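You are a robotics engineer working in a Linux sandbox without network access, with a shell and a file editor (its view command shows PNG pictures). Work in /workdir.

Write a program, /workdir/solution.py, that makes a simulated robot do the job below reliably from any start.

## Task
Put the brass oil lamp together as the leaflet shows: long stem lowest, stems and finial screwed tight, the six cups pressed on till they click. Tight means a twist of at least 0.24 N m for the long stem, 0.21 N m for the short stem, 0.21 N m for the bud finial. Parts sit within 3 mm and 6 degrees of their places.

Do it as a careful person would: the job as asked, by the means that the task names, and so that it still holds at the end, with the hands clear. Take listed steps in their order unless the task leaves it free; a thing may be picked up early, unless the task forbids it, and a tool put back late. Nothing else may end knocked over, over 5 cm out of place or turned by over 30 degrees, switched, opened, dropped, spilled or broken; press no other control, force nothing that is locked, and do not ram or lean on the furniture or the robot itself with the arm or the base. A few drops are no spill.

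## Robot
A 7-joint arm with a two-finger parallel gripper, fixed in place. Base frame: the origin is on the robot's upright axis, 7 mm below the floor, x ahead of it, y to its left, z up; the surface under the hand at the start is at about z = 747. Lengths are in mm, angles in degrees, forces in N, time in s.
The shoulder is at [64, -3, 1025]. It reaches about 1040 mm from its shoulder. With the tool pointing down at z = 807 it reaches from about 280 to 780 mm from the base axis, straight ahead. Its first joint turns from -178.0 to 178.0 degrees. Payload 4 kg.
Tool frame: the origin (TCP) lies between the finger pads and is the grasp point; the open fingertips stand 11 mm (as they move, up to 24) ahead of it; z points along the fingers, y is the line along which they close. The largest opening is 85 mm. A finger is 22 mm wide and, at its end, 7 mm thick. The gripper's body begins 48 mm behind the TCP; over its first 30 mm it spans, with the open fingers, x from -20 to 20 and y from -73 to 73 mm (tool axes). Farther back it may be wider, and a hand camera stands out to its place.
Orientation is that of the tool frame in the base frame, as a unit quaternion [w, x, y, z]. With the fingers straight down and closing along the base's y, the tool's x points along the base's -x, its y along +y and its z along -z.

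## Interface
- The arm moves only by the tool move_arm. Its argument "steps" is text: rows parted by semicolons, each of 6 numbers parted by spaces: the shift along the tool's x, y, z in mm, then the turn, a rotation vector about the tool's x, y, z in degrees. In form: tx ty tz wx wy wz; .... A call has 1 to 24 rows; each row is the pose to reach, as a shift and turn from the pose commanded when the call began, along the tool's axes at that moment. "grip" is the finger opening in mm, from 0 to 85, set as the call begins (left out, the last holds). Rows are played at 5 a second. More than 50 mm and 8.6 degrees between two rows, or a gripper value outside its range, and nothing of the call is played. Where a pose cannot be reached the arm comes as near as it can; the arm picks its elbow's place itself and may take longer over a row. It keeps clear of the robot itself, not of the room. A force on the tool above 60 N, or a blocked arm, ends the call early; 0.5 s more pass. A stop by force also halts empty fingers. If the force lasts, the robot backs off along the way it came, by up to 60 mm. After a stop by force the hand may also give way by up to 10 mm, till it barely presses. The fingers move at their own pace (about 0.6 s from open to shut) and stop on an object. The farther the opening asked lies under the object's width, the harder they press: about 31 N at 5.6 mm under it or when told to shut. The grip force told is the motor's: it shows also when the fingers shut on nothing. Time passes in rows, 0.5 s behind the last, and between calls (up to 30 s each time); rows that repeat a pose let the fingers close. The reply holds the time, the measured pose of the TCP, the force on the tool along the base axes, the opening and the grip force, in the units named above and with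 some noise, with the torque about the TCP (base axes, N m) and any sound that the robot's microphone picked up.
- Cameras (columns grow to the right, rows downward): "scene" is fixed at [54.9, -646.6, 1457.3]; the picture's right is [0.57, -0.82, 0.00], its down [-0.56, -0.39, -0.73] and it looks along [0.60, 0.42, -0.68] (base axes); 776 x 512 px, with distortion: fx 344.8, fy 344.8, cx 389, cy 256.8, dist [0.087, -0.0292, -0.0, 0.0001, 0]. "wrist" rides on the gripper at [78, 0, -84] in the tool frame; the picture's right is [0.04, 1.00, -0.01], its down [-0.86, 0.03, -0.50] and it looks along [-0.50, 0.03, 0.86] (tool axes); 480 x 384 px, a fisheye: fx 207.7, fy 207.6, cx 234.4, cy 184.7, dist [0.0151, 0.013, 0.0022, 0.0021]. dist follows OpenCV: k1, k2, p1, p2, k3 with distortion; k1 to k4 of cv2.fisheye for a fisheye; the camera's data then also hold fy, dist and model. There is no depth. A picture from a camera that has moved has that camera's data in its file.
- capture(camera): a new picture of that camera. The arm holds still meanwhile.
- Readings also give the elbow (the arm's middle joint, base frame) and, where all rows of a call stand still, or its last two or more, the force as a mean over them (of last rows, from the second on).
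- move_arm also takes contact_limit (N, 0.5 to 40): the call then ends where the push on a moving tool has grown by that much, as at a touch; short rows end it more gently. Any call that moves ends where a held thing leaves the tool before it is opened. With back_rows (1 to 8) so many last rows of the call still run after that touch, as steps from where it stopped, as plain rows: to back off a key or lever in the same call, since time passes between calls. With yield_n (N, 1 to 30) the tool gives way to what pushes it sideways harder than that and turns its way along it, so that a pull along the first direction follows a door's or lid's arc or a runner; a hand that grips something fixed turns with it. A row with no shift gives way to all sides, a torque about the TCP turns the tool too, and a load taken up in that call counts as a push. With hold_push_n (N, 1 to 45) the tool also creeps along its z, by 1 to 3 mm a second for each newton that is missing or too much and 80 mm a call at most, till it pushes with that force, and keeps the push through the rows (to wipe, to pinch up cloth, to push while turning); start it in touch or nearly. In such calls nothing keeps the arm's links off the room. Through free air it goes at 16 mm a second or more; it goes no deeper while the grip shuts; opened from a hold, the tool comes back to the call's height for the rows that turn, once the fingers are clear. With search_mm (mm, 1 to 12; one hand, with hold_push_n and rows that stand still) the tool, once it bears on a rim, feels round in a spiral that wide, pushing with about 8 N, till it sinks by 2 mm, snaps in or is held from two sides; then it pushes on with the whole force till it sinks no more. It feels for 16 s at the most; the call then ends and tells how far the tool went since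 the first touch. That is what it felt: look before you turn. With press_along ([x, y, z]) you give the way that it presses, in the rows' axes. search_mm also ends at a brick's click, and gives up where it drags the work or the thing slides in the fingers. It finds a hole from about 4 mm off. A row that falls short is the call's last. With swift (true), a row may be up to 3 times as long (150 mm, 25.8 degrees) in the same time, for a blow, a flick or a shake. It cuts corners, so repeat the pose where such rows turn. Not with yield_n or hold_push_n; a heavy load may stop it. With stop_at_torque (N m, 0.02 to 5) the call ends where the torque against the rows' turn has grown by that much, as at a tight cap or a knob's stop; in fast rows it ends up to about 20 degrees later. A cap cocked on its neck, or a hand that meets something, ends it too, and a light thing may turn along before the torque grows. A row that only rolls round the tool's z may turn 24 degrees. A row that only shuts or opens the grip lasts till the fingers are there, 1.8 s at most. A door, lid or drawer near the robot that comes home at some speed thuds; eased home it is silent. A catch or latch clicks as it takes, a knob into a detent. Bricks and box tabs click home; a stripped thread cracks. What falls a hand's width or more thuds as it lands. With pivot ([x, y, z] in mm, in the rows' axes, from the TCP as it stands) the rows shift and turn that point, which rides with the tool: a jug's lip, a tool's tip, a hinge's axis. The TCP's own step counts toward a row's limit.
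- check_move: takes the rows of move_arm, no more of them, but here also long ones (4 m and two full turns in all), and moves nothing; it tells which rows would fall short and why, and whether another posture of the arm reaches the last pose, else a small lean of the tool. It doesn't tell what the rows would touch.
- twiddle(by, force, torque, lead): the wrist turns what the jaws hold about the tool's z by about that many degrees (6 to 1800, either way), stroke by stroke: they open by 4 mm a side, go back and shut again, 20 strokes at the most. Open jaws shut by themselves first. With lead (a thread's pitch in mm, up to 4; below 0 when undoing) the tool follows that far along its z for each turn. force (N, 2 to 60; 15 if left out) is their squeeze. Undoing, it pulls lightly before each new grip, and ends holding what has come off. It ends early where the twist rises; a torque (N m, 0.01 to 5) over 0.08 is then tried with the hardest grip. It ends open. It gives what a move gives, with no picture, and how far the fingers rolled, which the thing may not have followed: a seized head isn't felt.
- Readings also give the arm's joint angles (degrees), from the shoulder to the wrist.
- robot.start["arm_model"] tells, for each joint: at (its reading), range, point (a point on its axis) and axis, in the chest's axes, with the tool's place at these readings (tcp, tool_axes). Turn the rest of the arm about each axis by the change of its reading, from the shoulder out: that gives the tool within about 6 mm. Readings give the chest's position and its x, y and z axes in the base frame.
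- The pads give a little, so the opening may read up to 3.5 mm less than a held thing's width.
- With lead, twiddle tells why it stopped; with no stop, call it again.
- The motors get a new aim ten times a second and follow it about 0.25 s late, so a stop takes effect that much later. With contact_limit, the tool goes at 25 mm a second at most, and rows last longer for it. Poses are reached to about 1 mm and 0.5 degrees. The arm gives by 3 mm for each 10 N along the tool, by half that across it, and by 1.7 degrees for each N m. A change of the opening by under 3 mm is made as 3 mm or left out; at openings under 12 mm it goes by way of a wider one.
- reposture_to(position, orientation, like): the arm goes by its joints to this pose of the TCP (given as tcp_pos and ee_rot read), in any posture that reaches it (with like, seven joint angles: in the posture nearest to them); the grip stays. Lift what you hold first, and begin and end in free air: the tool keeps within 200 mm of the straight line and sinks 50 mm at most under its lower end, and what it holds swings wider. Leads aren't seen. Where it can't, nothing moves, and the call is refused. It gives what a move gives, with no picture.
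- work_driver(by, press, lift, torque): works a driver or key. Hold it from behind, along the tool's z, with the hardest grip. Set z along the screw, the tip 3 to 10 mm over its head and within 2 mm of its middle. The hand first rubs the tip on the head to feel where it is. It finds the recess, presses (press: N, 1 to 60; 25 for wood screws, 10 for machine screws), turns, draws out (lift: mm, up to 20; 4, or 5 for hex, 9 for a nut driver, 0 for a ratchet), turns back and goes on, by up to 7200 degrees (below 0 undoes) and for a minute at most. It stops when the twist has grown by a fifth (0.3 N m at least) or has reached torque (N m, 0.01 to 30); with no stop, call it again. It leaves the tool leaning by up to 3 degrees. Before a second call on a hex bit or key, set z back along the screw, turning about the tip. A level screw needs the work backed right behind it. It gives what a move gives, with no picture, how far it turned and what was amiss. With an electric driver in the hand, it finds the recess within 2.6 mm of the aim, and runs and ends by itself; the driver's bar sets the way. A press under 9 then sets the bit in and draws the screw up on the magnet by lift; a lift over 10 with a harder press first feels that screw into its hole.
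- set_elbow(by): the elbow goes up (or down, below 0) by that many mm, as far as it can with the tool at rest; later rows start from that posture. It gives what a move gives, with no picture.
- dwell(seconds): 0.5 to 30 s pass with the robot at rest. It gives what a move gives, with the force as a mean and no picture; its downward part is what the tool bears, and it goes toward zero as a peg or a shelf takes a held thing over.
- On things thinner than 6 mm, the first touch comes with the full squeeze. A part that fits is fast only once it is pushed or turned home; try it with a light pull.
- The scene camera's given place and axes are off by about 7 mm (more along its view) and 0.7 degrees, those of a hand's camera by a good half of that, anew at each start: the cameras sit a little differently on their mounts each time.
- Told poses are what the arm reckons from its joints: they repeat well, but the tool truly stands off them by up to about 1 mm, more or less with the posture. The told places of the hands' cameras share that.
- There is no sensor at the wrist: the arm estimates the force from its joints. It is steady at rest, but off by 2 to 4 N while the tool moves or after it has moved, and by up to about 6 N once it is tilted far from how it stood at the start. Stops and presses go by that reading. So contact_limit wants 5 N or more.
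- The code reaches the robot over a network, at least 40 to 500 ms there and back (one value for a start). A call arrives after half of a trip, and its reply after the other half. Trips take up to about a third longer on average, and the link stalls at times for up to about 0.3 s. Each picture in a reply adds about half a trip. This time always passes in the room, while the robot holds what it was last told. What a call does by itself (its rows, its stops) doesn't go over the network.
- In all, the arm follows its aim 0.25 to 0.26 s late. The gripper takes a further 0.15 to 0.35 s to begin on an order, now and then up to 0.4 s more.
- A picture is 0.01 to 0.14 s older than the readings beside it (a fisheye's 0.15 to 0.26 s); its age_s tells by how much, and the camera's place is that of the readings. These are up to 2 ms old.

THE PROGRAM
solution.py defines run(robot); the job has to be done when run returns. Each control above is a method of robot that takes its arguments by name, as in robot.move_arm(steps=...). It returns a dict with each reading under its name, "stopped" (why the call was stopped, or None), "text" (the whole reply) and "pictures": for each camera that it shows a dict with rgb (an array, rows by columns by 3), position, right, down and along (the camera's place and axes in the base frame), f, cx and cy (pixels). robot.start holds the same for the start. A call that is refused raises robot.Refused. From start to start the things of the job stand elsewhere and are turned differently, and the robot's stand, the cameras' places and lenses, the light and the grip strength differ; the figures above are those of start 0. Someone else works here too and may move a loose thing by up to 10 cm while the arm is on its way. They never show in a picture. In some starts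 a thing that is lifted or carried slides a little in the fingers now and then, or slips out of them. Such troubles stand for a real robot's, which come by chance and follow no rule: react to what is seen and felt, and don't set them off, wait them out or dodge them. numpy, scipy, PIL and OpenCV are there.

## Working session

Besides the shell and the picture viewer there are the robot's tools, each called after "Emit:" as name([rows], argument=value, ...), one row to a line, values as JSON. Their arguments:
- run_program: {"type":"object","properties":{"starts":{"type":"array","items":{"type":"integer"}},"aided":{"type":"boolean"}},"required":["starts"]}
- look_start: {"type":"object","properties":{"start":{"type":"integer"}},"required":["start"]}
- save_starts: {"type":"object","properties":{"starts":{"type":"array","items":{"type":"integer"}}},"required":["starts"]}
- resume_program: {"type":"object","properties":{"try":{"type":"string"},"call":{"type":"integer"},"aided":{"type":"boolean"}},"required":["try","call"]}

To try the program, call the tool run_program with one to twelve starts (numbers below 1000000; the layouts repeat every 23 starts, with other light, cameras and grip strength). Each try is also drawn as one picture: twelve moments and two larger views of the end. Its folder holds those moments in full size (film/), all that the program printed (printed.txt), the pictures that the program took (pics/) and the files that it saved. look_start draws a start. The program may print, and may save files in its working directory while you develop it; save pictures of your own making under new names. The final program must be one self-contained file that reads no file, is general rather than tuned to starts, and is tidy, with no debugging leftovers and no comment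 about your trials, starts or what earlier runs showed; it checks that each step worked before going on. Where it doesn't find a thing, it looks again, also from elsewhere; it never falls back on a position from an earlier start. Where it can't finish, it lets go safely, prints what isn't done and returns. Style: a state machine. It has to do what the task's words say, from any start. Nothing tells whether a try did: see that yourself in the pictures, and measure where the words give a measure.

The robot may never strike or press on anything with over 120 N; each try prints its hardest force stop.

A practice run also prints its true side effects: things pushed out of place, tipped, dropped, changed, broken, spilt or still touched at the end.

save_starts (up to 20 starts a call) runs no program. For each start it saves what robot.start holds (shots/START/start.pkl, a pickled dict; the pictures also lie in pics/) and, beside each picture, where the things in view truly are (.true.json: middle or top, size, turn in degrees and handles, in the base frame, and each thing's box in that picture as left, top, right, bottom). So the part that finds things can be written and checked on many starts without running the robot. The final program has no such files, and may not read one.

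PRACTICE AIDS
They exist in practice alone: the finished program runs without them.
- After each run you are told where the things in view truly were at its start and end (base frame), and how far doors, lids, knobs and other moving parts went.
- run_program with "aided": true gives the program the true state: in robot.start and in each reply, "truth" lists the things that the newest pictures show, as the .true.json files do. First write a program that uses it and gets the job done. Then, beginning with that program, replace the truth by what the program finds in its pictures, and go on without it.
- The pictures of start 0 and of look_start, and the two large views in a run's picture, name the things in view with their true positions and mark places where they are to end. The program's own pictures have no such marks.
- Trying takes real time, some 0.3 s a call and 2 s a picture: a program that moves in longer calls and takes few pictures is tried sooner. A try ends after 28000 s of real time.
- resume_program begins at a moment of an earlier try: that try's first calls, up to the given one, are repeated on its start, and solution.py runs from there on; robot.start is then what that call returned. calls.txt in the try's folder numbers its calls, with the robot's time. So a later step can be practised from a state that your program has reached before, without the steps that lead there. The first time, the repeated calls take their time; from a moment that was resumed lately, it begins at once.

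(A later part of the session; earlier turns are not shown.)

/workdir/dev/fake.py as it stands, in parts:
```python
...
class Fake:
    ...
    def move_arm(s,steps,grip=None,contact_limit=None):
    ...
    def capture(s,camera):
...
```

```bash
cd /workdir && cat src/a_shapes.py src/c_arm.py
```

```text
"""Assembles the brass oil lamp in the leaflet's order.

foot, drip pan, long stem, branch ring, short stem, crown dish, bud finial, six cups

The parts are found by fitting their outlines to the wrist camera's pictures; the same fit
gives the table's height, the size of the kit and the camera's seat on its bracket.
Lengths are in mm, angles in degrees, forces in N, torques in N m.
"""
from dataclasses import dataclass, field
from enum import Enum, auto

import cv2
import numpy as np
from scipy import ndimage
from scipy.spatial import cKDTree
from scipy.spatial.transform import Rotation

# --------------------------------------------------------------------------- geometry

UP = np.array([0.0, 0.0, 1.0])
AROUND = np.linspace(0.0, 2 * np.pi, 48, endpoint=False)


def turn(vector):
    """Rotation matrix of a rotation vector."""
    return Rotation.from_rotvec(vector, degrees=True).as_matrix()


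def turn_vector(matrix):
    return Rotation.from_matrix(matrix).as_rotvec(degrees=True)


def turn_onto(a, b):
    """Rotation vector of the least turn that takes direction a to direction b."""
    axis = np.cross(a, b)
    sine = np.linalg.norm(axis)
    return axis / max(sine, 1e-9) * np.degrees(np.arctan2(sine, np.dot(a, b)))


def heading(angle):
    return np.array([np.cos(np.radians(angle)), np.sin(np.radians(angle)), 0.0])


def bearing(vector):
    return float(np.degrees(np.arctan2(vector[1], vector[0])))


def wrap(angle, period=360.0):
    return (angle + period / 2) % period - period / 2


def level_distance(a, b):
    return float(np.hypot(a[0] - b[0], a[1] - b[1]))


def at_height(point, z):
    return np.array([point[0], point[1], z], float)


def polar(radius, height, angle):
    radius, height, angle = np.broadcast_arrays(radius, height, angle)
    return np.stack([radius * np.cos(angle), radius * np.sin(angle), height], -1)


def unit(vectors):
    return vectors / (np.linalg.norm(vectors, axis=-1, keepdims=True) + 1e-12)


@dataclass
class Pose:
    pos: np.ndarray
    rot: np.ndarray = field(default_factory=lambda: np.eye(3))

    def __matmul__(self, other):
        return Pose(self.pos + self.rot @ other.pos, self.rot @ other.rot)

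    def inverse(self):
        return Pose(-self.rot.T @ self.pos, self.rot.T)

    def shifted(self, by):
        return Pose(self.pos + by, self.rot)

    def to_outer(self, points):
        return np.asarray(points) @ self.rot.T + self.pos

    def to_inner(self, points):
        return (np.asarray(points) - self.pos) @ self.rot


# --------------------------------------------------------------------------- the kit

class Piece:
    """A solid of revolution; its profile is (radius, height) from the bottom up."""

    def __init__(self, profile, pose=None):
        self.profile = np.array([(0, profile[0][1]), *profile, (0, profile[-1][1])], float)
        self.pose = pose or Pose(np.zeros(3))
        self.hoops = self.pose.to_outer(polar(self.profile[:, :1], self.profile[:, 1:], AROUND))

    def skin(self, spacing=5.0):
        """Points spread over the surface."""
        points = []
        for a, b in zip(self.profile[1:-1], self.profile[2:]):
            for radius, height in np.linspace(a, b, int(np.linalg.norm(b - a) / spacing) + 1, endpoint=False):
                count = max(4, int(2 * np.pi * radius / spacing))
                points.append(polar(radius, height, np.arange(count) * 2 * np.pi / count))
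        return self.pose.to_outer(np.concatenate(points))

    def contour(self, eye):
        """Where rays from the eye graze the piece: points, tangents and outward normals."""
        eye = self.pose.to_inner(eye)
        off_axis, side = np.hypot(eye[0], eye[1]), np.arctan2(eye[1], eye[0])
        step = np.diff(self.profile, axis=0)
        length = np.linalg.norm(step, axis=1)
        n_r, n_z = step[:, 1] / length, -step[:, 0] / length
        offset = n_r * self.profile[:-1, 0] + n_z * (self.profile[:-1, 1] - eye[2])
        facing = offset[:, None] < n_r[:, None] * off_axis * np.cos(AROUND - side)
        i, j = np.nonzero(facing[1:] != facing[:-1])
        points = [polar(*self.profile[i + 1].T, AROUND[j])]
        tangents = [polar(1.0, 0.0, AROUND[j] + np.pi / 2)]
        outward = [polar(n_r[i] + n_r[i + 1], n_z[i] + n_z[i + 1], AROUND[j])]
        for k in np.nonzero(np.abs(offset) < np.abs(n_r) * off_axis)[0]:
            count = int(np.ceil(length[k] / 3))
            along = self.profile[k] + np.tile((np.arange(count) + 0.5) / count, 2)[:, None] * step[k]
            angle = side + np.repeat([-1, 1], count) * np.arccos(offset[k] / n_r[k] / off_axis)
            points.append(polar(*along.T, angle))
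            tangents.append(polar(-n_z[k], n_r[k], angle))
            outward.append(polar(n_r[k], n_z[k], angle))
        points, tangents, outward = map(np.concatenate, (points, tangents, outward))
        normals = unit(np.cross(points - eye, tangents))
        normals *= np.sign((normals * outward).sum(1))[:, None]
        return self.pose.to_outer(points), tangents @ self.pose.rot.T, normals @ self.pose.rot.T


@dataclass
class Grip:
    """Where the fingers take a part: its width there, and heights over its underside."""
    width: float
    height: float
    fingertips: float
    floor: float = 2.5


@dataclass(eq=False)
class Kind:
    """A sort of part at the kit's nominal size."""
    name: str
    pieces: list
    grip: Grip
    rests: tuple = ()       # tilts in which it can lie when it is not upright
    hole: bool = False      # slides over a stud
    twist: float = 0.0      # is screwed on, this tight at least
    spokes: bool = False    # its turn about its axis matters
    scallop: float = 0.0    # how far its rim strays from a circle

    def __post_init__(self):
        self.skin = np.concatenate([piece.skin() for piece in self.pieces])
        self.height = max(piece.hoops[..., 2].max() for piece in self.pieces)
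        self.radius = np.hypot(self.skin[:, 0], self.skin[:, 1]).max()

    def joined(self, other, pose):
        """The shape of this with the other part put on at that pose."""
        pieces = [Piece(piece.profile[1:-1], pose @ piece.pose) for piece in other.pieces]
        return Kind("lamp", self.pieces + pieces, self.grip, spokes=self.spokes or other.spokes)


STUD_LENGTH, STUD_RADIUS, PITCH, THREAD_LENGTH = 28.0, 3.7, 1.25, 4.4
PEG_CIRCLE, PEG_FOOT, PEG_TOP = 66.0, 5.5, 13.5


def branches():
    for angle in range(0, 360, 60):
        out = heading(angle)
        yield Piece([(12, 0), (12, PEG_FOOT), (2.5, PEG_FOOT), (2.5, PEG_TOP)], Pose(PEG_CIRCLE * out))
        yield Piece([(9.7, 1.5), (9.7, 3.5)], Pose(37 * out))
        yield Piece([(3.2, 12), (3.2, 55)], Pose(2.8 * UP, turn(90 * heading(angle + 90))))


def stud(shoulder):
    return [(STUD_RADIUS, shoulder), (STUD_RADIUS, shoulder + STUD_LENGTH)]


SOCKET = [(14.3, 0), (14.5, 6), (14.4, 11), (12, 15.5)]
FOOT = Kind("lamp foot", [Piece([(71, 0), (72.3, 5.5), (68.5, 11), (17, 35.6), (19.7, 37.5), (19.7, 40), *stud(40)])],
            Grip(8, 62, 44, 43))
PAN = Kind("drip pan", [Piece([(40, 0), (55, 6.8), (55, 8.8), (40, 2.5), (12.5, 2.5), (12.5, 18)])],
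           Grip(25, 16, 4.5, 4), rests=(180,), hole=True, scallop=1.7)
LONG = Kind("long stem", [Piece([*SOCKET, (9.7, 19.5), (10.6, 21.5), (14.3, 26.3), (16, 32), (16.5, 36), (15, 41.6),
                                 (12, 46.3), (9.5, 51), (14.3, 54), (14.3, 62), *stud(62)])],
            Grip(33, 35, 28), rests=(90,), twist=0.24)
RING = Kind("branch ring", [Piece([(12.5, 0), (12.5, 18)]), *branches()],
            Grip(25, 16, 7, 6.5), rests=(180,), hole=True, spokes=True)
SHORT = Kind("short stem", [Piece([*SOCKET, (8, 21), (8, 30), (14.3, 32), (14.3, 45.5), *stud(46)])],
             Grip(28, 38, 26), rests=(90,), twist=0.21)
DISH = Kind("crown dish", [Piece([(15.3, 0), (22, 3), (27.5, 10.8), (27.5, 12.2), (12.5, 12.2), (12.5, 18)])],
            Grip(55, 11.5, 2.5), rests=(180,), hole=True, scallop=1.3)
FINIAL = Kind("bud finial", [Piece([*SOCKET, (6, 19), (9, 21.4), (12.1, 26), (13.1, 30), (11.8, 36), (8.7, 41.3),
                                    (4, 48), (1.3, 56)])],
              Grip(28, 24, 3), rests=(94,), twist=0.21)
CUP = Kind("oil cup", [Piece([(12, 0), (12, 1.6), (7.5, 4.5), (7.5, 9), (14.2, 12.4), (17, 15.4), (19.8, 21.6),
                              (20.6, 25), (20.6, 27)])],
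           Grip(41, 24, 12), rests=(70, 180))
STACK = [PAN, LONG, RING, SHORT, DISH, FINIAL]
CUP_COUNT = 6


@dataclass(eq=False)
class Part:
    """One part; the origin of its pose is the middle of its underside."""
    kind: Kind
    pose: Pose

    @property
    def pos(self):
        return self.pose.pos

    @property
    def tilt(self):
        return float(np.degrees(np.arccos(np.clip(self.pose.rot[2, 2], -1, 1))))


# --------------------------------------------------------------------------- the hand

def fingertip(opening):
    """How far the fingertips stand ahead of the TCP; they swing on links."""
    return float(np.sqrt(57.15 ** 2 - (opening / 2 - 5.4) ** 2) - 32.5)


def hand_boxes(opening):
    """The hand as boxes in the tool frame, each as its lowest and highest corner."""
    gap, tip = opening / 2, fingertip(opening)
    finger = np.array([[(-11, gap, tip - 8), (11, gap + 7.5, tip)],
                       [(-11, gap, tip - 42), (11, gap + 13, tip - 8)],
                       [(-19, gap + 2, tip - 68), (19, gap + 40, tip - 40)]])
    body = np.array([[(-20, -73, -104), (20, 73, -48)],
                     [(-38, -20, -330), (38, 20, -104)],
                     [(-28, -42, -330), (28, 42, -104)],
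                     [(-57, -18, -126), (-34, 18, -87)],
                     [(38, -46, -180), (85, 46, -145)],
                     [(55, -20, -128), (108, 20, -76)]], float)
    return np.concatenate([finger, np.sort(finger * [1, -1, 1], axis=1), body])


def box_corners(boxes):
    return boxes[:, np.indices((2, 2, 2)).reshape(3, -1).T, [0, 1, 2]]


def hand_clearance(tool, opening, points):
    """Least distance between the hand and the points."""
    points = tool.to_inner(points)
    points = points[(np.abs(points[:, :2]) < 150).all(1)]
    if not len(points):
        return 40.0
    boxes = hand_boxes(opening)
    beyond = np.maximum(boxes[:, None, 0] - points, points - boxes[:, None, 1])
    return float((np.linalg.norm(np.maximum(beyond, 0), axis=2) + np.minimum(beyond.max(2), 0)).min())



# --------------------------------------------------------------------------- the arm

FINGERS_DOWN = np.diag([1.0, -1.0, -1.0])


class Trouble(Exception):
    """A step did not go as planned."""


def tool_turn(yaw, lean=0.0):
    """The tool's axes with its camera side to `yaw` and its fingers leaning out that way."""
    return turn(lean * heading(yaw - 90)) @ turn(yaw * UP) @ FINGERS_DOWN


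class Arm:
    """Moves the tool to poses in the base frame, elbow up. `aim` is the commanded pose."""

    LINK_RADIUS = 46.0

    def __init__(self, robot):
        self.robot, self.reading = robot, robot.start
        model = robot.start["arm_model"]
        joints = np.array(model["point"]) + robot.start["chest position"]
        self.shoulder = at_height(joints[0], joints[1][2])
        self.upper_arm, self.forearm = np.linalg.norm(joints[[3, 5]] - joints[[1, 3]], axis=1)
        self.hand_length = np.linalg.norm(np.array(model["tcp"]) - model["point"][5])
        self.aim = self.tool

    @property
    def tool(self):
        w, x, y, z = self.reading["ee_rot"]
        return Pose(np.array(self.reading["tcp_pos"], float), Rotation.from_quat([x, y, z, w]).as_matrix())

    @property
    def opening(self):
        return min(self.reading["opening"], 85.0)

    @property
    def force(self):
        return np.array(self.reading.get("mean force", self.reading["contact_force"]))

    def heard(self, *sounds):
        lines = [line for line in self.reading["text"].splitlines() if line.startswith("heard")]
        return any(sound in line for sound in sounds for line in lines)

    def outward(self, point):
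        return bearing(point - self.shoulder)

    def range_of(self, point):
        return level_distance(point, self.shoulder)

    def wrist(self, pose):
        return pose.pos - self.hand_length * pose.rot[:, 2]

    def elbow(self, pose):
        way = self.wrist(pose) - self.shoulder
        length = np.linalg.norm(way)
        along = min((length ** 2 + self.upper_arm ** 2 - self.forearm ** 2) / (2 * length), self.upper_arm)
        across = unit(UP - way * way[2] / length ** 2)
        return self.shoulder + along * way / length + np.sqrt(self.upper_arm ** 2 - along ** 2) * across

    def reaches(self, pose, spare=14.0):
        wrist = self.wrist(pose)
        return (self.range_of(wrist) > 250 + spare
                and np.linalg.norm(wrist - self.shoulder) < self.upper_arm + self.forearm - spare
                and np.dot(unit(wrist - self.elbow(pose)), pose.rot[:, 2]) > spare / 100 - 0.45)

    def drawn_in(self, pose):
        """The pose, brought toward the robot as far as the arm needs to reach it."""
        while not self.reaches(pose) and self.range_of(pose.pos) > 400:
            pose = pose.shifted(-5 * heading(self.outward(pose.pos)))
        return pose

    def link_clearance(self, pose, points):
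        """Least distance between the forearm and the points."""
        elbow, wrist = self.elbow(pose), self.wrist(pose)
        along = np.clip((points - elbow) @ (wrist - elbow) / self.forearm ** 2, 0, 1)
        gaps = np.linalg.norm(points - elbow - along[:, None] * (wrist - elbow), axis=1)
        return gaps.min(initial=999) - self.LINK_RADIUS

    def coordinates(self, pose):
        """Range, bearing and height of a pose; then its lean and yaw from the outward direction."""
        out = self.outward(pose.pos)
        rot = turn(-out * UP) @ pose.rot
        lean = turn_onto(-UP, rot[:, 2])
        return np.array([self.range_of(pose.pos), out, pose.pos[2], *lean[:2], bearing((turn(-lean) @ rot)[:, 0])])

    def yaw(self, pose):
        return self.coordinates(pose)[5]

    def path(self, goals, step):
        """Poses from the aim by way of the goals, rolling the way round that the last joint allows."""
        here, last_joint, poses = self.coordinates(self.aim), self.reading["joint angles"][6], []
        here[5] = last_joint + wrap(here[5] - last_joint)
        for goal in goals:
            way = self.coordinates(goal) - here
            if abs(here[5] + wrap(way[5])) < max(185, abs(here[5]) + 5):
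                way[5] = wrap(way[5])
            length = np.linalg.norm([way[0], np.radians(way[1]) * (here[0] + max(way[0], 0)), way[2]])
            swing = np.radians(abs(way[1])) * max(np.hypot(*here[3:5]), np.hypot(*(here + way)[3:5]))
            angle = abs(way[1] + way[5]) + np.hypot(*way[3:5]) + swing
            count = int(np.ceil(max(length / step, angle / 8.0, 1)))
            for reach, out, z, lean_x, lean_y, yaw in np.linspace(here, here + way, count + 1)[1:]:
                poses.append(Pose(at_height(self.shoulder + reach * heading(out), z),
                                  turn(out * UP) @ turn([lean_x, lean_y, 0]) @ turn(yaw * UP) @ FINGERS_DOWN))
            here = here + way
            poses += [goal] * int(length > 20)
        return poses

    def play(self, poses, **options):
        """Runs through the poses; tells whether it came to their end."""
        for first in range(0, len(poses), 24):
            batch, begun = poses[first:first + 24], self.aim
            rows = [begun.inverse() @ pose for pose in batch]
            steps = "; ".join(" ".join(f"{v:.3f}" for v in (*row.pos, *turn_vector(row.rot))) for row in rows)
            self.reading = self.robot.move_arm(steps=steps, **options)
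            self.aim, stop = batch[-1], self.reading["stopped"]
            if stop and "on the row's line" in stop:
                way = unit(batch[-1].pos - begun.pos)
                self.aim = begun.shifted(way * np.dot(self.tool.pos - begun.pos, way))
                return False
            if stop or "out of reach" in self.reading["text"]:
                self.aim = self.tool
                if stop and "as was asked" in stop:
                    return False
                raise Trouble(stop or "a pose was out of the arm's reach")
        return True

    def go(self, *goals, step=40.0, **options):
        """Moves through free air by way of the goals, and corrects the aim by the measured pose."""
        self.play(self.path(goals, step), **options)
        tool, aim = self.tool, self.aim
        self.aim = Pose((tool.pos + aim.pos) / 2, turn(turn_vector(tool.rot @ aim.rot.T) / 2) @ aim.rot)

    def settle(self, goal, step=15.0):
        for _ in range(3):
            self.go(goal, step=step)
            if np.linalg.norm((goal.pos - self.tool.pos) * [1, 1, 0.5]) < 0.7:
                return

    def rise(self, by, step=20.0):
        self.go(self.drawn_in(self.aim.shifted(by * UP)), step=step)

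    def lower(self, to, step=2.5, force=7.0):
        """Goes slowly down to that height; tells whether something was touched on the way."""
        return not self.play(self.path([Pose(at_height(self.aim.pos, to), self.aim.rot)], step), contact_limit=force)

    def press(self, force, until=lambda: False):
        """Builds up a push straight down, and steers off the side force that the arm's give makes."""
        for _ in range(14):
            push = self.force
            if push[2] > force - 3 or until():
                return
            depth = np.clip((force - push[2]) / 2, 1, 5)
            shift = 0.1 * push * [1, 1, 0] - depth * (UP + 0.14 * heading(self.outward(self.aim.pos)))
            self.play([self.aim.shifted(shift / 2), self.aim.shifted(shift)])

    def ease(self):
        """Takes all load off the tool by aiming at where it is."""
        self.play(self.path([self.tool], 6.0))

    def grip(self, opening):
        self.play([self.aim] * 2, grip=float(np.clip(opening, 0, 85)))

    def twiddle(self, by, torque):
        """Screws in what is between the jaws; tells whether the twist rose to the torque."""
        self.reading = self.robot.twiddle(by=by, torque=torque, lead=PITCH)
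        self.aim = self.tool
        return "rose to the torque" in (self.reading["stopped"] or "")

    def raise_elbow(self):
        lack = self.elbow(self.tool)[2] - self.reading["elbow"][2]
        if lack > 15:
            self.reading = self.robot.set_elbow(by=float(lack))

    def repose(self, goal):
        x, y, z, w = Rotation.from_matrix(goal.rot).as_quat()
        like = [self.outward(goal.pos), 25, 0, 90, 0, 60, float(self.yaw(goal))]
        self.reading = self.robot.reposture_to(position=goal.pos.tolist(), like=like,
                                               orientation=[float(v) for v in (w, x, y, z)])
        self.aim = self.tool
```

```bash
cd /workdir && head -60 runs/020_start6/log.txt | cut -c1-220; grep -n -i "twiddle" -B6 -A1 runs/020_start6/calls.txt | cut -c1-300 | head -40; grep -n -i "twiddle" -B4 runs/020_start17/calls.txt | cut -c1-300 | head -60; cat /tmp/fake1.txt | tail -30
```

```text
  50.2 FIND_FOOT [670.4  30.1 884.8   0.2   0.3 123.8] open 85.0 j3,7 [-25.5, 115.4]
  50.2    shared [3.541, 1.149, 2.588, -0.016, 0.269, -0.142, 750.413, 0.993, -0.012] missing [] lying [] site [340.  400.  750.4]
  50.2 == lamp foot False PICK
  63.6    follow #14 lamp foot True moved [ 0.2 -0.2  0. ] sup 0.90 err(tool) [ 0.4 -0.2 -1.2] tilt 0
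  67.1    lower False [619.9 376.  817.9] above -0.9 [0.5 0.4 0.8]
  70.7 PICK [668.6  33.9 819.3   0.1   1.6  -0.1] open 7.7 j3,7 [-5.9, -2.2]
  74.8    hold #16 [3.2 3.6] err(tool) [-1.   0.3 -1.1] tilt 5
  79.0    lower True [341.6 401.3 818.4] above 13.3 [ -0.4  -0.3 -14.2]
  82.2 SET_DOWN [490.   54.9 860.6  -0.1   3.4   3. ] open 17.6 j3,7 [-12.7, -4.8]
  82.2 == lamp foot False SURVEY
  93.6    follow #19 lamp foot True moved [-1.3  0.9  0. ] sup 0.94 err(tool) [ 1.  -1.2 -1.2] tilt 0
  93.6 SURVEY [669.5  30.5 900.    0.1  -0.4  83.4] open 85.0 j3,7 [-17.9, 77.6]
  93.6    shared [3.541, 1.149, 2.588, -0.016, 0.269, -0.142, 750.413, 0.993, -0.012] missing [] lying [] site [340.  400.  750.4]
  93.6 == drip pan False PICK
  99.0    follow #20 drip pan True moved [0.1 0.2 0. ] sup 0.96 err(tool) [ 0.8  0.5 -1.1] tilt 0
 102.2    lower False [737.8 584.4 780.3] above -0.2 [-0.9 -0.5 -0.1]
 105.7 PICK [894.9  40.8 805.7  -0.  -34.9   0.1] open 25.6 j3,7 [-4.4, -1.3]
 108.7    hold #22 [1.  0.6] err(tool) [-0.4  0.2 -0.8] tilt 0
 112.7    lower True [593.1 365.7 780.3] above 14.2 [ 0.8 -0.1  0.3]
 115.7 SET_DOWN [645.1  34.5 810.6   0.  -34.9   0.4] open 35.2 j3,7 [-0.1, -4.8]
 115.7 == drip pan True PICK
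 119.2    follow #23 drip pan True moved [2.8 1.3 0. ] sup 0.75 err(tool) [ 3.7  0.3 -1.3] tilt 0
 122.3    lower False [604.1 372.6 778.7] above -0.4 [-0.3  0.1 -1.5]
 125.8 PICK [659.9  34.4 803.7   0.    0.1   0. ] open 25.6 j3,7 [-3.9, -1.7]
 130.0    follow #25 lamp foot True moved [1.7 0.1 0. ] sup 0.96 err(tool) [ 0.   0.5 -1.2] tilt 0
 130.0    hold #25 [3.1 0.1] err(tool) [ 4.  -0.3 -1.3] tilt 0
 135.5 ALIGN [493.3  55.  851.7   0.1  -0.2  -2. ] open 25.6 j3,7 [-8.8, -7.6]
 139.5    lower True [343.3 403.9 818.8] above 9.0 [-1.5 -1.5  0.2]
 139.5 INSERT [493.4  55.  818.8   0.1  -0.2  -2. ] open 25.6 j3,7 [-8.4, -8.1]
 142.4 LET_GO [493.   55.  850.1   0.1  -0.2  -2. ] open 35.2 j3,7 [-8.9, -7.6]
 142.4 == long stem False PICK
 145.4    follow #26 long stem True moved [ 1.3 -1.6  0. ] sup 0.92 err(tool) [ 0.1  0.4 -1.1] tilt 0
 150.6    lower False [428.7 600.6 800.3] above -1.1 [-0.4  0.4  1.5]
 154.1 PICK [704.6  58.4 825.5  -3.2 -11.4 -14.7] open 31.7 j3,7 [-3.5, -19.8]
 156.0    hold #28 [5.5 0.5] err(tool) [ 0.5 -0.3 -1.2] tilt 0
 160.3    lower True [329.5 600.4 801. ] above 9.6 [ 1.3  1.7 -1.8]
 163.7 SET_DOWN [658.1  65.8 882.2   0.4 -11.3   1.7] open 42.4 j3,7 [-11.7, -4.4]
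 163.7 == long stem True PICK
 166.2    follow #29 long stem True moved [1.7 3.  0. ] sup 0.93 err(tool) [ 0.3  0.7 -1.1] tilt 0
 171.3    lower False [332.6 603.5 801.3] above -0.5 [-0.8  1.1 -0.1]
 174.8 PICK [662.4  65.8 826.8  -0.2   0.1   0.1] open 31.2 j3,7 [-6.4, -2.7]
 178.6    follow #31 lamp True moved [-0.2 -0.1  0. ] sup 1.00 err(tool) [-0.2 -0.3 -1.2] tilt 0
 178.6    hold #31 [4.  0.4] err(tool) [ 0.6  0.3 -1.4] tilt 0
 184.4 ALIGN [492.8  55.  877.2  -0.2  -0.3   1.8] open 31.2 j3,7 [-6.9, -2.3]
 186.4    lower True [342.4 403.4 868.5] above 10.7 [ 0.7  0.1 -1.9]
 186.4 INSERT [492.4  55.  868.5  -0.3  -0.3   1.9] open 31.2 j3,7 [-6.8, -2.4]
 191.8    twiddle False 0.0 the jaws are shut, and hold nothing [341.5 401.2 869.9]
 194.0    twiddle False 0.0 the jaws are shut, and hold nothing [341.5 401.2 870. ]
 196.2    twiddle False 0.0 the jaws are shut, and hold nothing [341.5 401.2 870. ]
 209.0    press [ -2.8  -2.7 -29.5] aim [ -4.7  -4.3 -41.5] F [-1.5 -2.9 24.7]
 214.4 SCREW [487.   55.1 840.5  -0.2  -0.7 -20.1] open 0.0 j3,7 [-0.7, -20.8]
 219.8    follow #32 lamp True moved [-0.9 -0.2  0. ] sup 0.87 err(tool) [-0.4 -0.8 -1.2] tilt 0
 219.8 LET_GO [450.3  54.9 942.5  -0.1   0.1  -0.1] open 42.9 j3,7 [-6.3, -2.9]
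 219.8 == branch ring True PICK
 224.4    follow #33 branch ring False moved [0. 0. 0.] sup 0.03 err(tool) [ 18.6 -77.1  -1.4] tilt 0
 224.4 PICK TROUBLE the branch ring is no longer in its place [527.1 531.2 810.6] open 40.0
 228.9 RECOVER [707.3  48.7 850.9  -0.1  -0.2  -0. ] open 54.7 j3,7 [-2.7, -0.5]
 239.6    follow #36 lamp True moved [ 0.  -0.4  0. ] sup 0.54 err(tool) [ 0.3 -0.9 -1.2] tilt 0
 239.6 SURVEY [681.5  45.4 942.7   0.1   0.   83.1] open 85.0 j3,7 [-11.4, 80.8]
 239.6    shared [3.541, 1.149, 2.588, -0.016, 0.269, -0.142, 750.413, 0.993, -0.012] missing [] lying [] site [341.1 401.1 750.4]
98-98 178.9 s capture
99-99 183.0 s move_arm
100-100 184.4 s move_arm
101-101 186.4 s move_arm
102-102 188.0 s move_arm
103-103 188.9 s move_arm
104:104 191.8 s twiddle
105:105 194.0 s twiddle
106:106 196.2 s twiddle
107-107 197.2 s move_arm
69-69 131.0 s move_arm
70-70 133.0 s move_arm
71-71 134.5 s move_arm
72-72 135.5 s move_arm
73:73 198.7 s twiddle
74:74 251.1 s twiddle
--
153-153 404.7 s move_arm
154-154 406.7 s move_arm
155-155 408.0 s move_arm
156-156 408.9 s move_arm
157:157 471.5 s twiddle
158:158 516.5 s twiddle
--
216-216 628.9 s move_arm
217-217 631.0 s move_arm
218-218 632.3 s move_arm
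219-219 633.2 s move_arm
220:220 635.8 s twiddle
221:221 638.0 s twiddle
222:222 640.2 s twiddle
The long stem took a twist of 0.50 N m. [0.5, 0.5, 0.5] True
The short stem took a twist of 0.50 N m. [0.5, 0.5, 0.5] True
The bud finial took a twist of 0.50 N m. [0.5, 0.5, 0.5] True
The lamp is put together.
12 t 799 calls 260 pics 68 cpu 74 on 13 setdowns 4 surveys 0 room 1.7 branch ring hand 250 site [479.4 170.1 737. ]
The long stem took a twist of 0.50 N m. [0.5, 0.5, 0.5] True
The short stem took a twist of 0.50 N m. [0.5, 0.5, 0.5] True
The bud finial took a twist of 0.50 N m. [0.5, 0.5, 0.5] True
The lamp is put together.
13 t 831 calls 279 pics 74 cpu 73 on 13 setdowns 6 surveys 0 room 2.4 branch ring hand 312 site [539.7 180.1 744.1]
The long stem took a twist of 0.50 N m. [0.5, 0.5, 0.5] True
The short stem took a twist of 0.50 N m. [0.5, 0.5, 0.5] True
The bud finial took a twist of 0.50 N m. [0.5, 0.5, 0.5] True
The lamp is put together.
14 t 813 calls 270 pics 71 cpu 76 on 13 setdowns 5 surveys 0 room 2.2 branch ring hand 274 site [409.4 350.1 740. ]
The long stem took a twist of 0.50 N m. [0.5, 0.5, 0.5] True
The short stem took a twist of 0.50 N m. [0.5, 0.5, 0.5] True
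The bud finial took a twist of 0.50 N m. [0.5, 0.5, 0.5] True
The lamp is put together.
15 t 809 calls 259 pics 68 cpu 62 on 13 setdowns 4 surveys 0 room 1.8 branch ring hand 277 site [299.7 459.8 744. ]
The long stem took a twist of 0.50 N m. [0.5, 0.5, 0.5] True
The short stem took a twist of 0.50 N m. [0.5, 0.5, 0.5] True
The bud finial took a twist of 0.50 N m. [0.5, 0.5, 0.5] True
The lamp is put together.
16 t 799 calls 261 pics 68 cpu 68 on 13 setdowns 4 surveys 0 room 1.7 branch ring hand 248 site [359.6 329.8 748. ]
The long stem took a twist of 0.50 N m. [0.5, 0.5, 0.5] True
The short stem took a twist of 0.50 N m. [0.5, 0.5, 0.5] True
The bud finial took a twist of 0.50 N m. [0.5, 0.5, 0.5] True
The lamp is put together.
17 t 797 calls 259 pics 68 cpu 70 on 13 setdowns 4 surveys 0 room 1.7 branch ring hand 235 site [ 529.7 -220.1  749. ]
```

View /workdir/runs/020_start6/film.png

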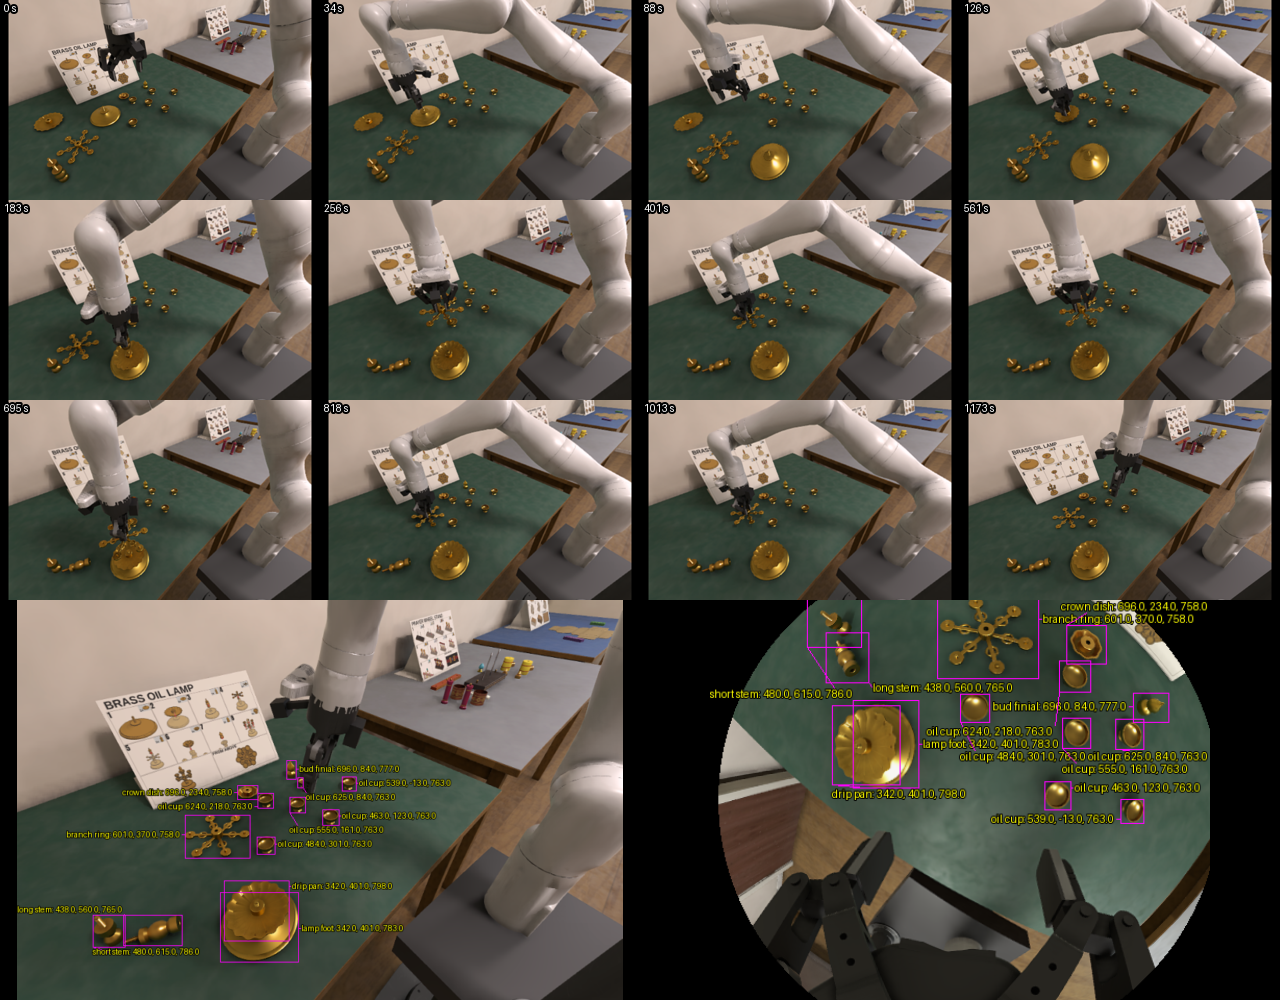

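```bash
cd /workdir && cat dev/log.py; cat dev/mk.sh; ls dev; cat dev/mech.py | head -120
```

```text
import pickle,time
np.set_printoptions(precision=1, suppress=True, linewidth=200)
def run(robot):
    j=Job(robot); L=open('log.txt','w'); shots=[]; last={}
    def say(*a): print('%6.1f'%j.arm.reading['t'],*a,file=L,flush=True)
    cap=robot.capture
    class R:
        Refused=robot.Refused
        def capture(s,camera): r=cap(camera=camera); last['T']=r.get('truth'); return r
    j.robot=R(); P=lambda p:(p.pos,p.rot)
    def err(part,pose=None):
        T=[t for t in last['T'] or [] if t['name']==part.kind.name.replace('lamp foot','lamp').replace('lamp','lamp foot')]
        if not T: return ''
        p=Part(part.kind,pose or part.pose); c=j.eye.middle(p) if part.kind.name!='lamp' else p.pos+34*j.eye.scale*UP
        t=min(T,key=lambda t:np.linalg.norm(c-t['centre'])); s=f"err(tool) {(c-t['centre'])@j.arm.tool.rot} tilt {t['tilt']}"
        if part.kind.name=='lamp' and j.free_pegs: s+=' yaw err %s'%[round(wrap(bearing(p.pose.rot@j.free_pegs[0])-t['yaw'],60),1) for t in last['T'] if t['name']=='branch ring']
        return s
    look=j.look
    def look2():
        v=look(); b=j.bench
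        shots.append(dict(png=cv2.imencode('.png',v.lens['rgb'])[1],lens={k:x for k,x in v.lens.items() if k!='rgb'},tool=P(v.tool),opening=j.arm.opening,state=last['s'],T=last['T'],shared=j.eye.shared.copy(),t=j.arm.reading['t'],
            held=j.held and (j.held.part.kind.name,P(j.held.in_hand)),target=j.target and (j.target.kind.name,P(j.target.pose)),loose=[(p.kind.name,P(p.pose)) for p in b.loose],lamp=b.lamp and (P(b.lamp.pose),[(q.profile[1:-1],P(q.pose)) for q in b.lamp.kind.pieces],b.lamp.kind.spokes)))
        return v
    j.look=look2
    fol=j.bench.follow
    def fol2(views,part,*a,**k):
        p0=part.pos; r=fol(views,part,*a,**k); say('   follow #%d'%(len(shots)-1),part.kind.name,r,'moved',part.pos-p0,'sup %.2f'%j.eye.support(views,part),err(part)); return r
    j.bench.follow=fol2
    ch=j.check_hold
    def ch2(*a):
        e=err(j.held.part,j.arm.tool@j.held.in_hand); r=ch(*a); say('   hold #%d'%(len(shots)-1),np.array(r),e); return r
    j.check_hold=ch2
    lo=j.arm.lower
    def lo2(to,**k): r=lo(to,**k); say('   lower',r,j.arm.tool.pos,'above %.1f'%(j.arm.tool.pos[2]-to),j.arm.force); return r
    j.arm.lower=lo2
    pr=j.arm.press
    def pr2(*a,**k): p0=j.arm.tool.pos; r=pr(*a,**k); say('   press',j.arm.tool.pos-p0,'aim',j.arm.aim.pos-p0,'F',j.arm.force); return r
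    j.arm.press=pr2
    pl=j.arm.play
    def pl2(*a,**k):
        try: return pl(*a,**k)
        finally:
            h=[l for l in j.arm.reading['text'].split('\n') if l.startswith('heard')]
            if h: say('   ',h,j.arm.tool.pos)
    j.arm.play=pl2
    tw=j.arm.twiddle
    def tw2(*a): r=tw(*a); say('   twiddle',r,j.arm.reading.get('fingers rolled'),j.arm.reading['stopped'],j.arm.tool.pos); return r
    j.arm.twiddle=tw2
    for st in State:
        if st is not State.END:
            def wrapf(f,st=st):
                def g():
                    last['s']=st.name
                    try: o=f()
                    except Exception as e: say(st.name,'TROUBLE',e,j.arm.tool.pos,'open',j.arm.opening); raise
                    if st is State.CHOOSE: say('==',j.target and j.target.kind.name,j.fitting,o.name)
                    else: say(st.name,j.arm.coordinates(j.arm.tool),'open',j.arm.opening,'j3,7',j.arm.reading['joint angles'][2::4])
                    if st in(State.FIND_FOOT,State.SURVEY): say('   shared',np.round(j.eye.shared,3).tolist(),'missing',[k.name for k in j.missing()],'lying',[(p.kind.name,p.tilt,p.pos) for p in j.bench.loose if p.tilt>5],'site',j.lamp_site)
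                    return o
                return g
            setattr(j,st.name.lower(),wrapf(getattr(j,st.name.lower())))
    try: j.run()
    finally: pickle.dump(shots,open('shots.pkl','wb'))
#!/bin/bash
cd /workdir/src; cat [a-z]_*.py > ../dev/lib.py
base.py
dbg.py
e1.py
e10.py
e11.py
e2.py
e3.py
e4.py
e5.py
e6.py
e7.py
e8.py
e9.py
fake.py
fitprof.py
lib.py
log.py
mech.py
mk.sh
prof0.py
src_v1
t1.py
t_cal.py
t_cal2.py
t_find.py
t_prof.py
vis0.py

import pickle
np.set_printoptions(precision=1, suppress=True, linewidth=200)
K={k.name:k for k in STACK+[FOOT,CUP]}
class M:
    def __init__(s,robot,z0=None,sc=None):
        s.robot=robot; s.arm=Arm(robot); s.shots=[]
        T=s.T=robot.capture(camera='scene')['truth']
        f=[t for t in T if t['name']=='lamp foot'][0]
        s.z0=f['foot_top_z'][0]; s.sc=f['size'][0]/144
        s.eye=Eye(s.z0); s.eye.shared[7]=s.sc
    def parts(s,cam='scene',tag=''):
        r=s.robot.capture(camera=cam); s.T=r['truth']
        if cam=='wrist':
            s.shots.append((r['pictures']['wrist'],s.arm.tool.pos,s.arm.tool.rot,s.arm.opening,tag,s.T)); pickle.dump((s.shots,s.robot.start),open('shots.pkl','wb'))
        return [Part(K[t['name']],Pose(at_height(t['centre'],t['foot_top_z'][0]),turn(t['yaw']*UP))) for t in s.T if t['name'] in K]
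    def show(s,tag,*kinds,cam='wrist'):
        P=s.parts(cam,tag)
        print(tag,'tcp',s.arm.tool.pos-s.z0*UP,'open',s.arm.opening,'F',s.arm.force,[(t['centre'],t['foot_top_z'][0]-s.z0,t['yaw'],t.get('tilt')) for t in s.T if t['name'] in [k.name for k in kinds] and level_distance(t['centre'],s.arm.tool.pos)<(40 if t['name']=='oil cup' else 200)])
        return P
    def say(s,tag): print(tag,'|',' | '.join(l for l in s.arm.reading['text'].split('\n') if not l.startswith(('chest','elbow','ee_rot','joint','truth')))[:700])
    def free(s,radius,avoid,near,lo=400,hi=620):
        az=s.arm.outward(near); best=None
        for r in range(lo,hi,10):
            for a in np.arange(-40,40,1.5):
                p=at_height(s.arm.shoulder+r*heading(s.az+a),s.z0)
                gap=min(level_distance(p,q.pos)-(q.kind.radius*s.sc if q.kind is not FOOT else 110) for q in avoid)-radius
                c=level_distance(p,near)-20*min(gap,0)+10*max(0,abs(a)-25)
                if best is None or c<best[0]: best=(c,p,gap)
        print('free',best); return best[1]
    def grasp(s,part,others,gh=None,opening=None,yaws=range(-90,91,15)):
        k=part.kind; w=k.grip_width*s.sc; op=opening or min(85,w+16); gh=(gh or k.grip_height)*s.sc
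        out=s.arm.outward(part.pos); pts=s.eye.skin(others)
        for lean in (0,10,15,20,25,30,35,40,45,50):
            c=[]
            for y in (yaws if lean==0 else [0]):
                R=tool_turn(out+y,lean,out); L=np.radians(lean); tip=fingertip(w)
                low=np.array([0,0,gh]); mid=part.pos+low+11*np.sin(L)*UP
                tipmid=mid+(5*np.sin(L)/.7)*heading(out)
                g=Pose(tipmid-tip*R[:,2],R)
                if s.arm.reaches(g) and s.arm.reaches(g.shifted(40*UP)): c.append((min(hand_clearance(g,op,pts),15)-abs(y)/60,y,g))
            if c:
                c.sort(key=lambda x:-x[0]); print('grasp',k.name,'lean',lean,'clear %.1f'%c[0][0],'yaw',c[0][1]); return c[0][2],lean,op
    def travel(s,goal,z,**kw):
        a=s.arm
        def lift(p):
            g=Pose(at_height(p.pos,max(z,p.pos[2])),p.rot)
            while not a.reaches(g) and a.range_of(g.pos)>500: g=g.shifted(-10*heading(a.outward(g.pos)))
            return g
        a.go(lift(a.aim),lift(goal),goal,**kw)
    def pick(s,part,others,z,**kw):
        g,lean,op=s.grasp(part,others,**kw); a=s.arm
        h=part.kind.height*s.sc-part.kind.grip_height+15
        s.travel(g.shifted(h*UP),z,grip=op); P=s.show('over',part.kind)
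        q=min([p for p in P if p.kind is part.kind],key=lambda p:level_distance(p.pos,part.pos))
        if level_distance(q.pos,part.pos)>3: print('MOVED'); return s.pick(q,others,z,**kw)
        a.go(g.shifted(8*UP),step=20); a.settle(g.shifted(8*UP))
        t=a.feel(a.aim.shifted(-8*UP),step=2); 
        if t: s.say('touched'); a.go(a.aim.shifted(2*UP))
        a.grip(0); s.show('gripped',part.kind)
        held=a.tool.inverse()@part.pose
        a.go(a.aim.shifted(30*UP),step=15,rest=2); s.show('lifted',part.kind)
        return held,lean
    def put(s,kind,held,p,z):
        a=s.arm; d=a.outward(p)-a.outward(a.aim.pos)
        g=Pose(p,turn(d*UP)@(a.aim@held).rot)@held.inverse()
        s.travel(g.shifted(8*UP),z,step=30); t=a.feel(g.shifted(-3*UP),step=2); s.say('put %s'%t)
        a.grip(a.opening+16); a.go(a.aim.shifted(70*UP)); s.show('put',kind)
    def get(s,kind,**kw):
        a=s.arm
        for k in range(2):
            P=s.parts(); foot=P[0]; c=[p for p in P if p.kind is kind and p.pos[2]<s.z0+10]
            if not c:
                s.travel(Pose(at_height(a.shoulder+450*heading(s.az),s.z0+300),tool_turn(s.az,20)),s.z0+320); P=s.parts('wrist'); foot=P[0]; c=[p for p in P if p.kind is kind and p.pos[2]<s.z0+10]
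            part=c[0]; s.top=max(s.eye.top(p)[2] for p in P); z=s.top+45+kind.grip_height
            O=[p for p in P if p is not part]
            held,lean=s.pick(part,O,z,**kw)
            if lean==0: return held,P
            s.put(kind,held,s.free(kind.radius*s.sc+35,O,part.pos,520,660),s.z0+150)
    def onto(s,kind,held,top,depth,rot=None):
        a=s.arm; g=Pose(top,(a.aim@held).rot)@held.inverse()
        if rot is not None: g=Pose(top-rot@held.pos,rot)
        s.travel(g.shifted(30*UP),s.top+45+kind.grip_height); s.show('above',kind)
        a.go(g.shifted(4*UP),step=20); a.settle(g.shifted(4*UP)); s.parts('wrist','near')
        t=a.feel(a.aim.shifted(-(depth+8)*UP),step=2); s.show('felt %s'%t,kind)
    def away(s):
        a=s.arm; a.grip(a.opening+14); a.go(a.aim.shifted(50*UP)); s.parts('wrist','away')
    def screw(s,kind):
        a=s.arm
        a.reading=s.robot.twiddle(by=1800,lead=1.25,torque=0.36); a.aim=a.tool; s.say('tw'); s.show('tw',kind,FOOT)
```

```bash
cd /workdir && cat > solution.py <<'EOF'
import numpy as np
def run(robot):
    def show(tag,r):
        c=robot.capture(camera='wrist')
        print(tag,r['t'],r['tcp_pos'],r['opening'],r['contact_force'],r['stopped'],[l for l in r['text'].split('\n') if l.startswith('heard')])
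        print('    ',[(t['name'],t['centre'],t['foot_top_z'],t['yaw'],t.get('tilt')) for t in c['truth'] if t['name'] in('long stem','lamp foot','drip pan')])
    print(robot.start.keys())
    show('start',robot.start)
    r=robot.move_arm(steps='0 0 0 0 0 0',grip=35); show('open',r)
    r=robot.move_arm(steps='0 0 0 0 0 0',grip=40.2); show('open',r)
    r=robot.move_arm(steps='0 0 0 0 0 0'); show('wait',r)
    r=robot.move_arm(steps='0 0 0 0 0 0'); show('wait',r)
EOF
```

```text
(no output)
```

Emit:
resume_program(try="020_start6", call=101, aided=true)

```text
start 6: the program ran to its end; ended at 193 s after 9 calls; force stops 0; side effects: none; picture: runs/021_start6/film.png
truly, at the start (base frame, mm): lamp foot middle [620.0, 376.0, 783.0], turned -84.0 degrees; drip pan middle [745.0, 591.0, 758.0], turned -82.0 degrees; branch ring middle [531.0, 528.0, 758.0], turned -38.0 degrees; crown dish middle [696.0, 234.0, 758.0], turned -104.0 degrees; long stem middle [431.0, 604.0, 794.0], turned -65.0 degrees; short stem middle [480.0, 615.0, 786.0], turned -37.0 degrees; bud finial middle [696.0, 84.0, 777.0], turned -115.0 degrees; oil cup middle [484.0, 301.0, 763.0], turned -116.0 degrees; oil cup middle [463.0, 123.0, 763.0], turned -101.0 degrees; oil cup middle [539.0, -13.0, 763.0], turned -76.0 degrees; oil cup middle [624.0, 218.0, 763.0], turned -104.0 degrees; oil cup middle [625.0, 84.0, 763.0], turned -79.0 degrees; oil cup middle [555.0, 161.0, 763.0], turned -82.0 degrees
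truly, at the end (base frame, mm): lamp foot middle [342.0, 401.0, 783.0], turned -61.0 degrees; drip pan middle [342.0, 401.0, 798.0], turned -67.0 degrees; branch ring middle [528.0, 530.0, 758.0], turned -56.0 degrees; long stem middle [424.0, 502.0, 767.0], turned 152.0 degrees; short stem middle [480.0, 615.0, 786.0], turned -37.0 degrees; bud finial middle [696.0, 84.0, 777.0], turned -115.0 degrees; oil cup middle [484.0, 301.0, 763.0], turned -116.0 degrees; oil cup middle [463.0, 123.0, 763.0], turned -101.0 degrees; oil cup middle [539.0, -13.0, 763.0], turned -76.0 degrees; oil cup middle [624.0, 218.0, 763.0], turned -104.0 degrees; oil cup middle [625.0, 84.0, 763.0], turned -79.0 degrees; oil cup middle [555.0, 161.0, 763.0], turned -82.0 degrees
dict_keys(['stopped', 'text', 't', 'tcp_pos', 'ee_rot', 'contact_force', 'ft_torque', 'opening', 'grasp_force', 'joint angles', 'elbow', "joints allow a turn about the tool's z of", 'chest position', 'chest axes', 'stopped in row 7', 'truth', 'pictures', 'arm_model'])
start 186.4 [342.3, 403.7, 868.6] 31.2 [0.7, 0.1, -1.9] stopped in row 7: the force on the tool changed by as much as was asked; the commanded pose now lies on the row's line, as far along as the tool got []
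     [('lamp foot', [342.0, 401.0, 783.0], [750.0, 817.0], -61.0, 0), ('drip pan', [341.0, 401.0, 798.0], [789.0, 807.0], -69.0, 0), ('long stem', [342.0, 403.0, 861.0], [817.0, 906.0], -48.0, 0)]
open 188.2 [342.2, 403.7, 869.3] 35.2 [0.7, 1.2, 1.6] None []
     [('lamp foot', [342.0, 401.0, 783.0], [750.0, 817.0], -61.0, 0), ('drip pan', [342.0, 401.0, 798.0], [789.0, 807.0], -67.0, 0), ('long stem', [415.0, 505.0, 767.0], [746.0, 787.0], 126.0, 87)]
open 189.8 [342.1, 403.7, 869.0] 40.3 [0.6, 1.3, 1.7] None []
     [('lamp foot', [342.0, 401.0, 783.0], [750.0, 817.0], -61.0, 0), ('drip pan', [342.0, 401.0, 798.0], [789.0, 807.0], -67.0, 0), ('long stem', [424.0, 502.0, 767.0], [741.0, 792.0], 152.0, 87)]
wait 191.1 [342.1, 403.7, 869.0] 40.3 [0.6, 1.3, 1.6] None []
     [('lamp foot', [342.0, 401.0, 783.0], [750.0, 817.0], -61.0, 0), ('drip pan', [342.0, 401.0, 798.0], [789.0, 807.0], -67.0, 0), ('long stem', [424.0, 502.0, 767.0], [741.0, 792.0], 152.0, 87)]
wait 192.3 [342.1, 403.7, 869.0] 40.3 [0.6, 1.2, 1.7] None []
     [('lamp foot', [342.0, 401.0, 783.0], [750.0, 817.0], -61.0, 0), ('drip pan', [342.0, 401.0, 798.0], [789.0, 807.0], -67.0, 0), ('long stem', [424.0, 502.0, 767.0], [741.0, 792.0], 152.0, 87)]
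```

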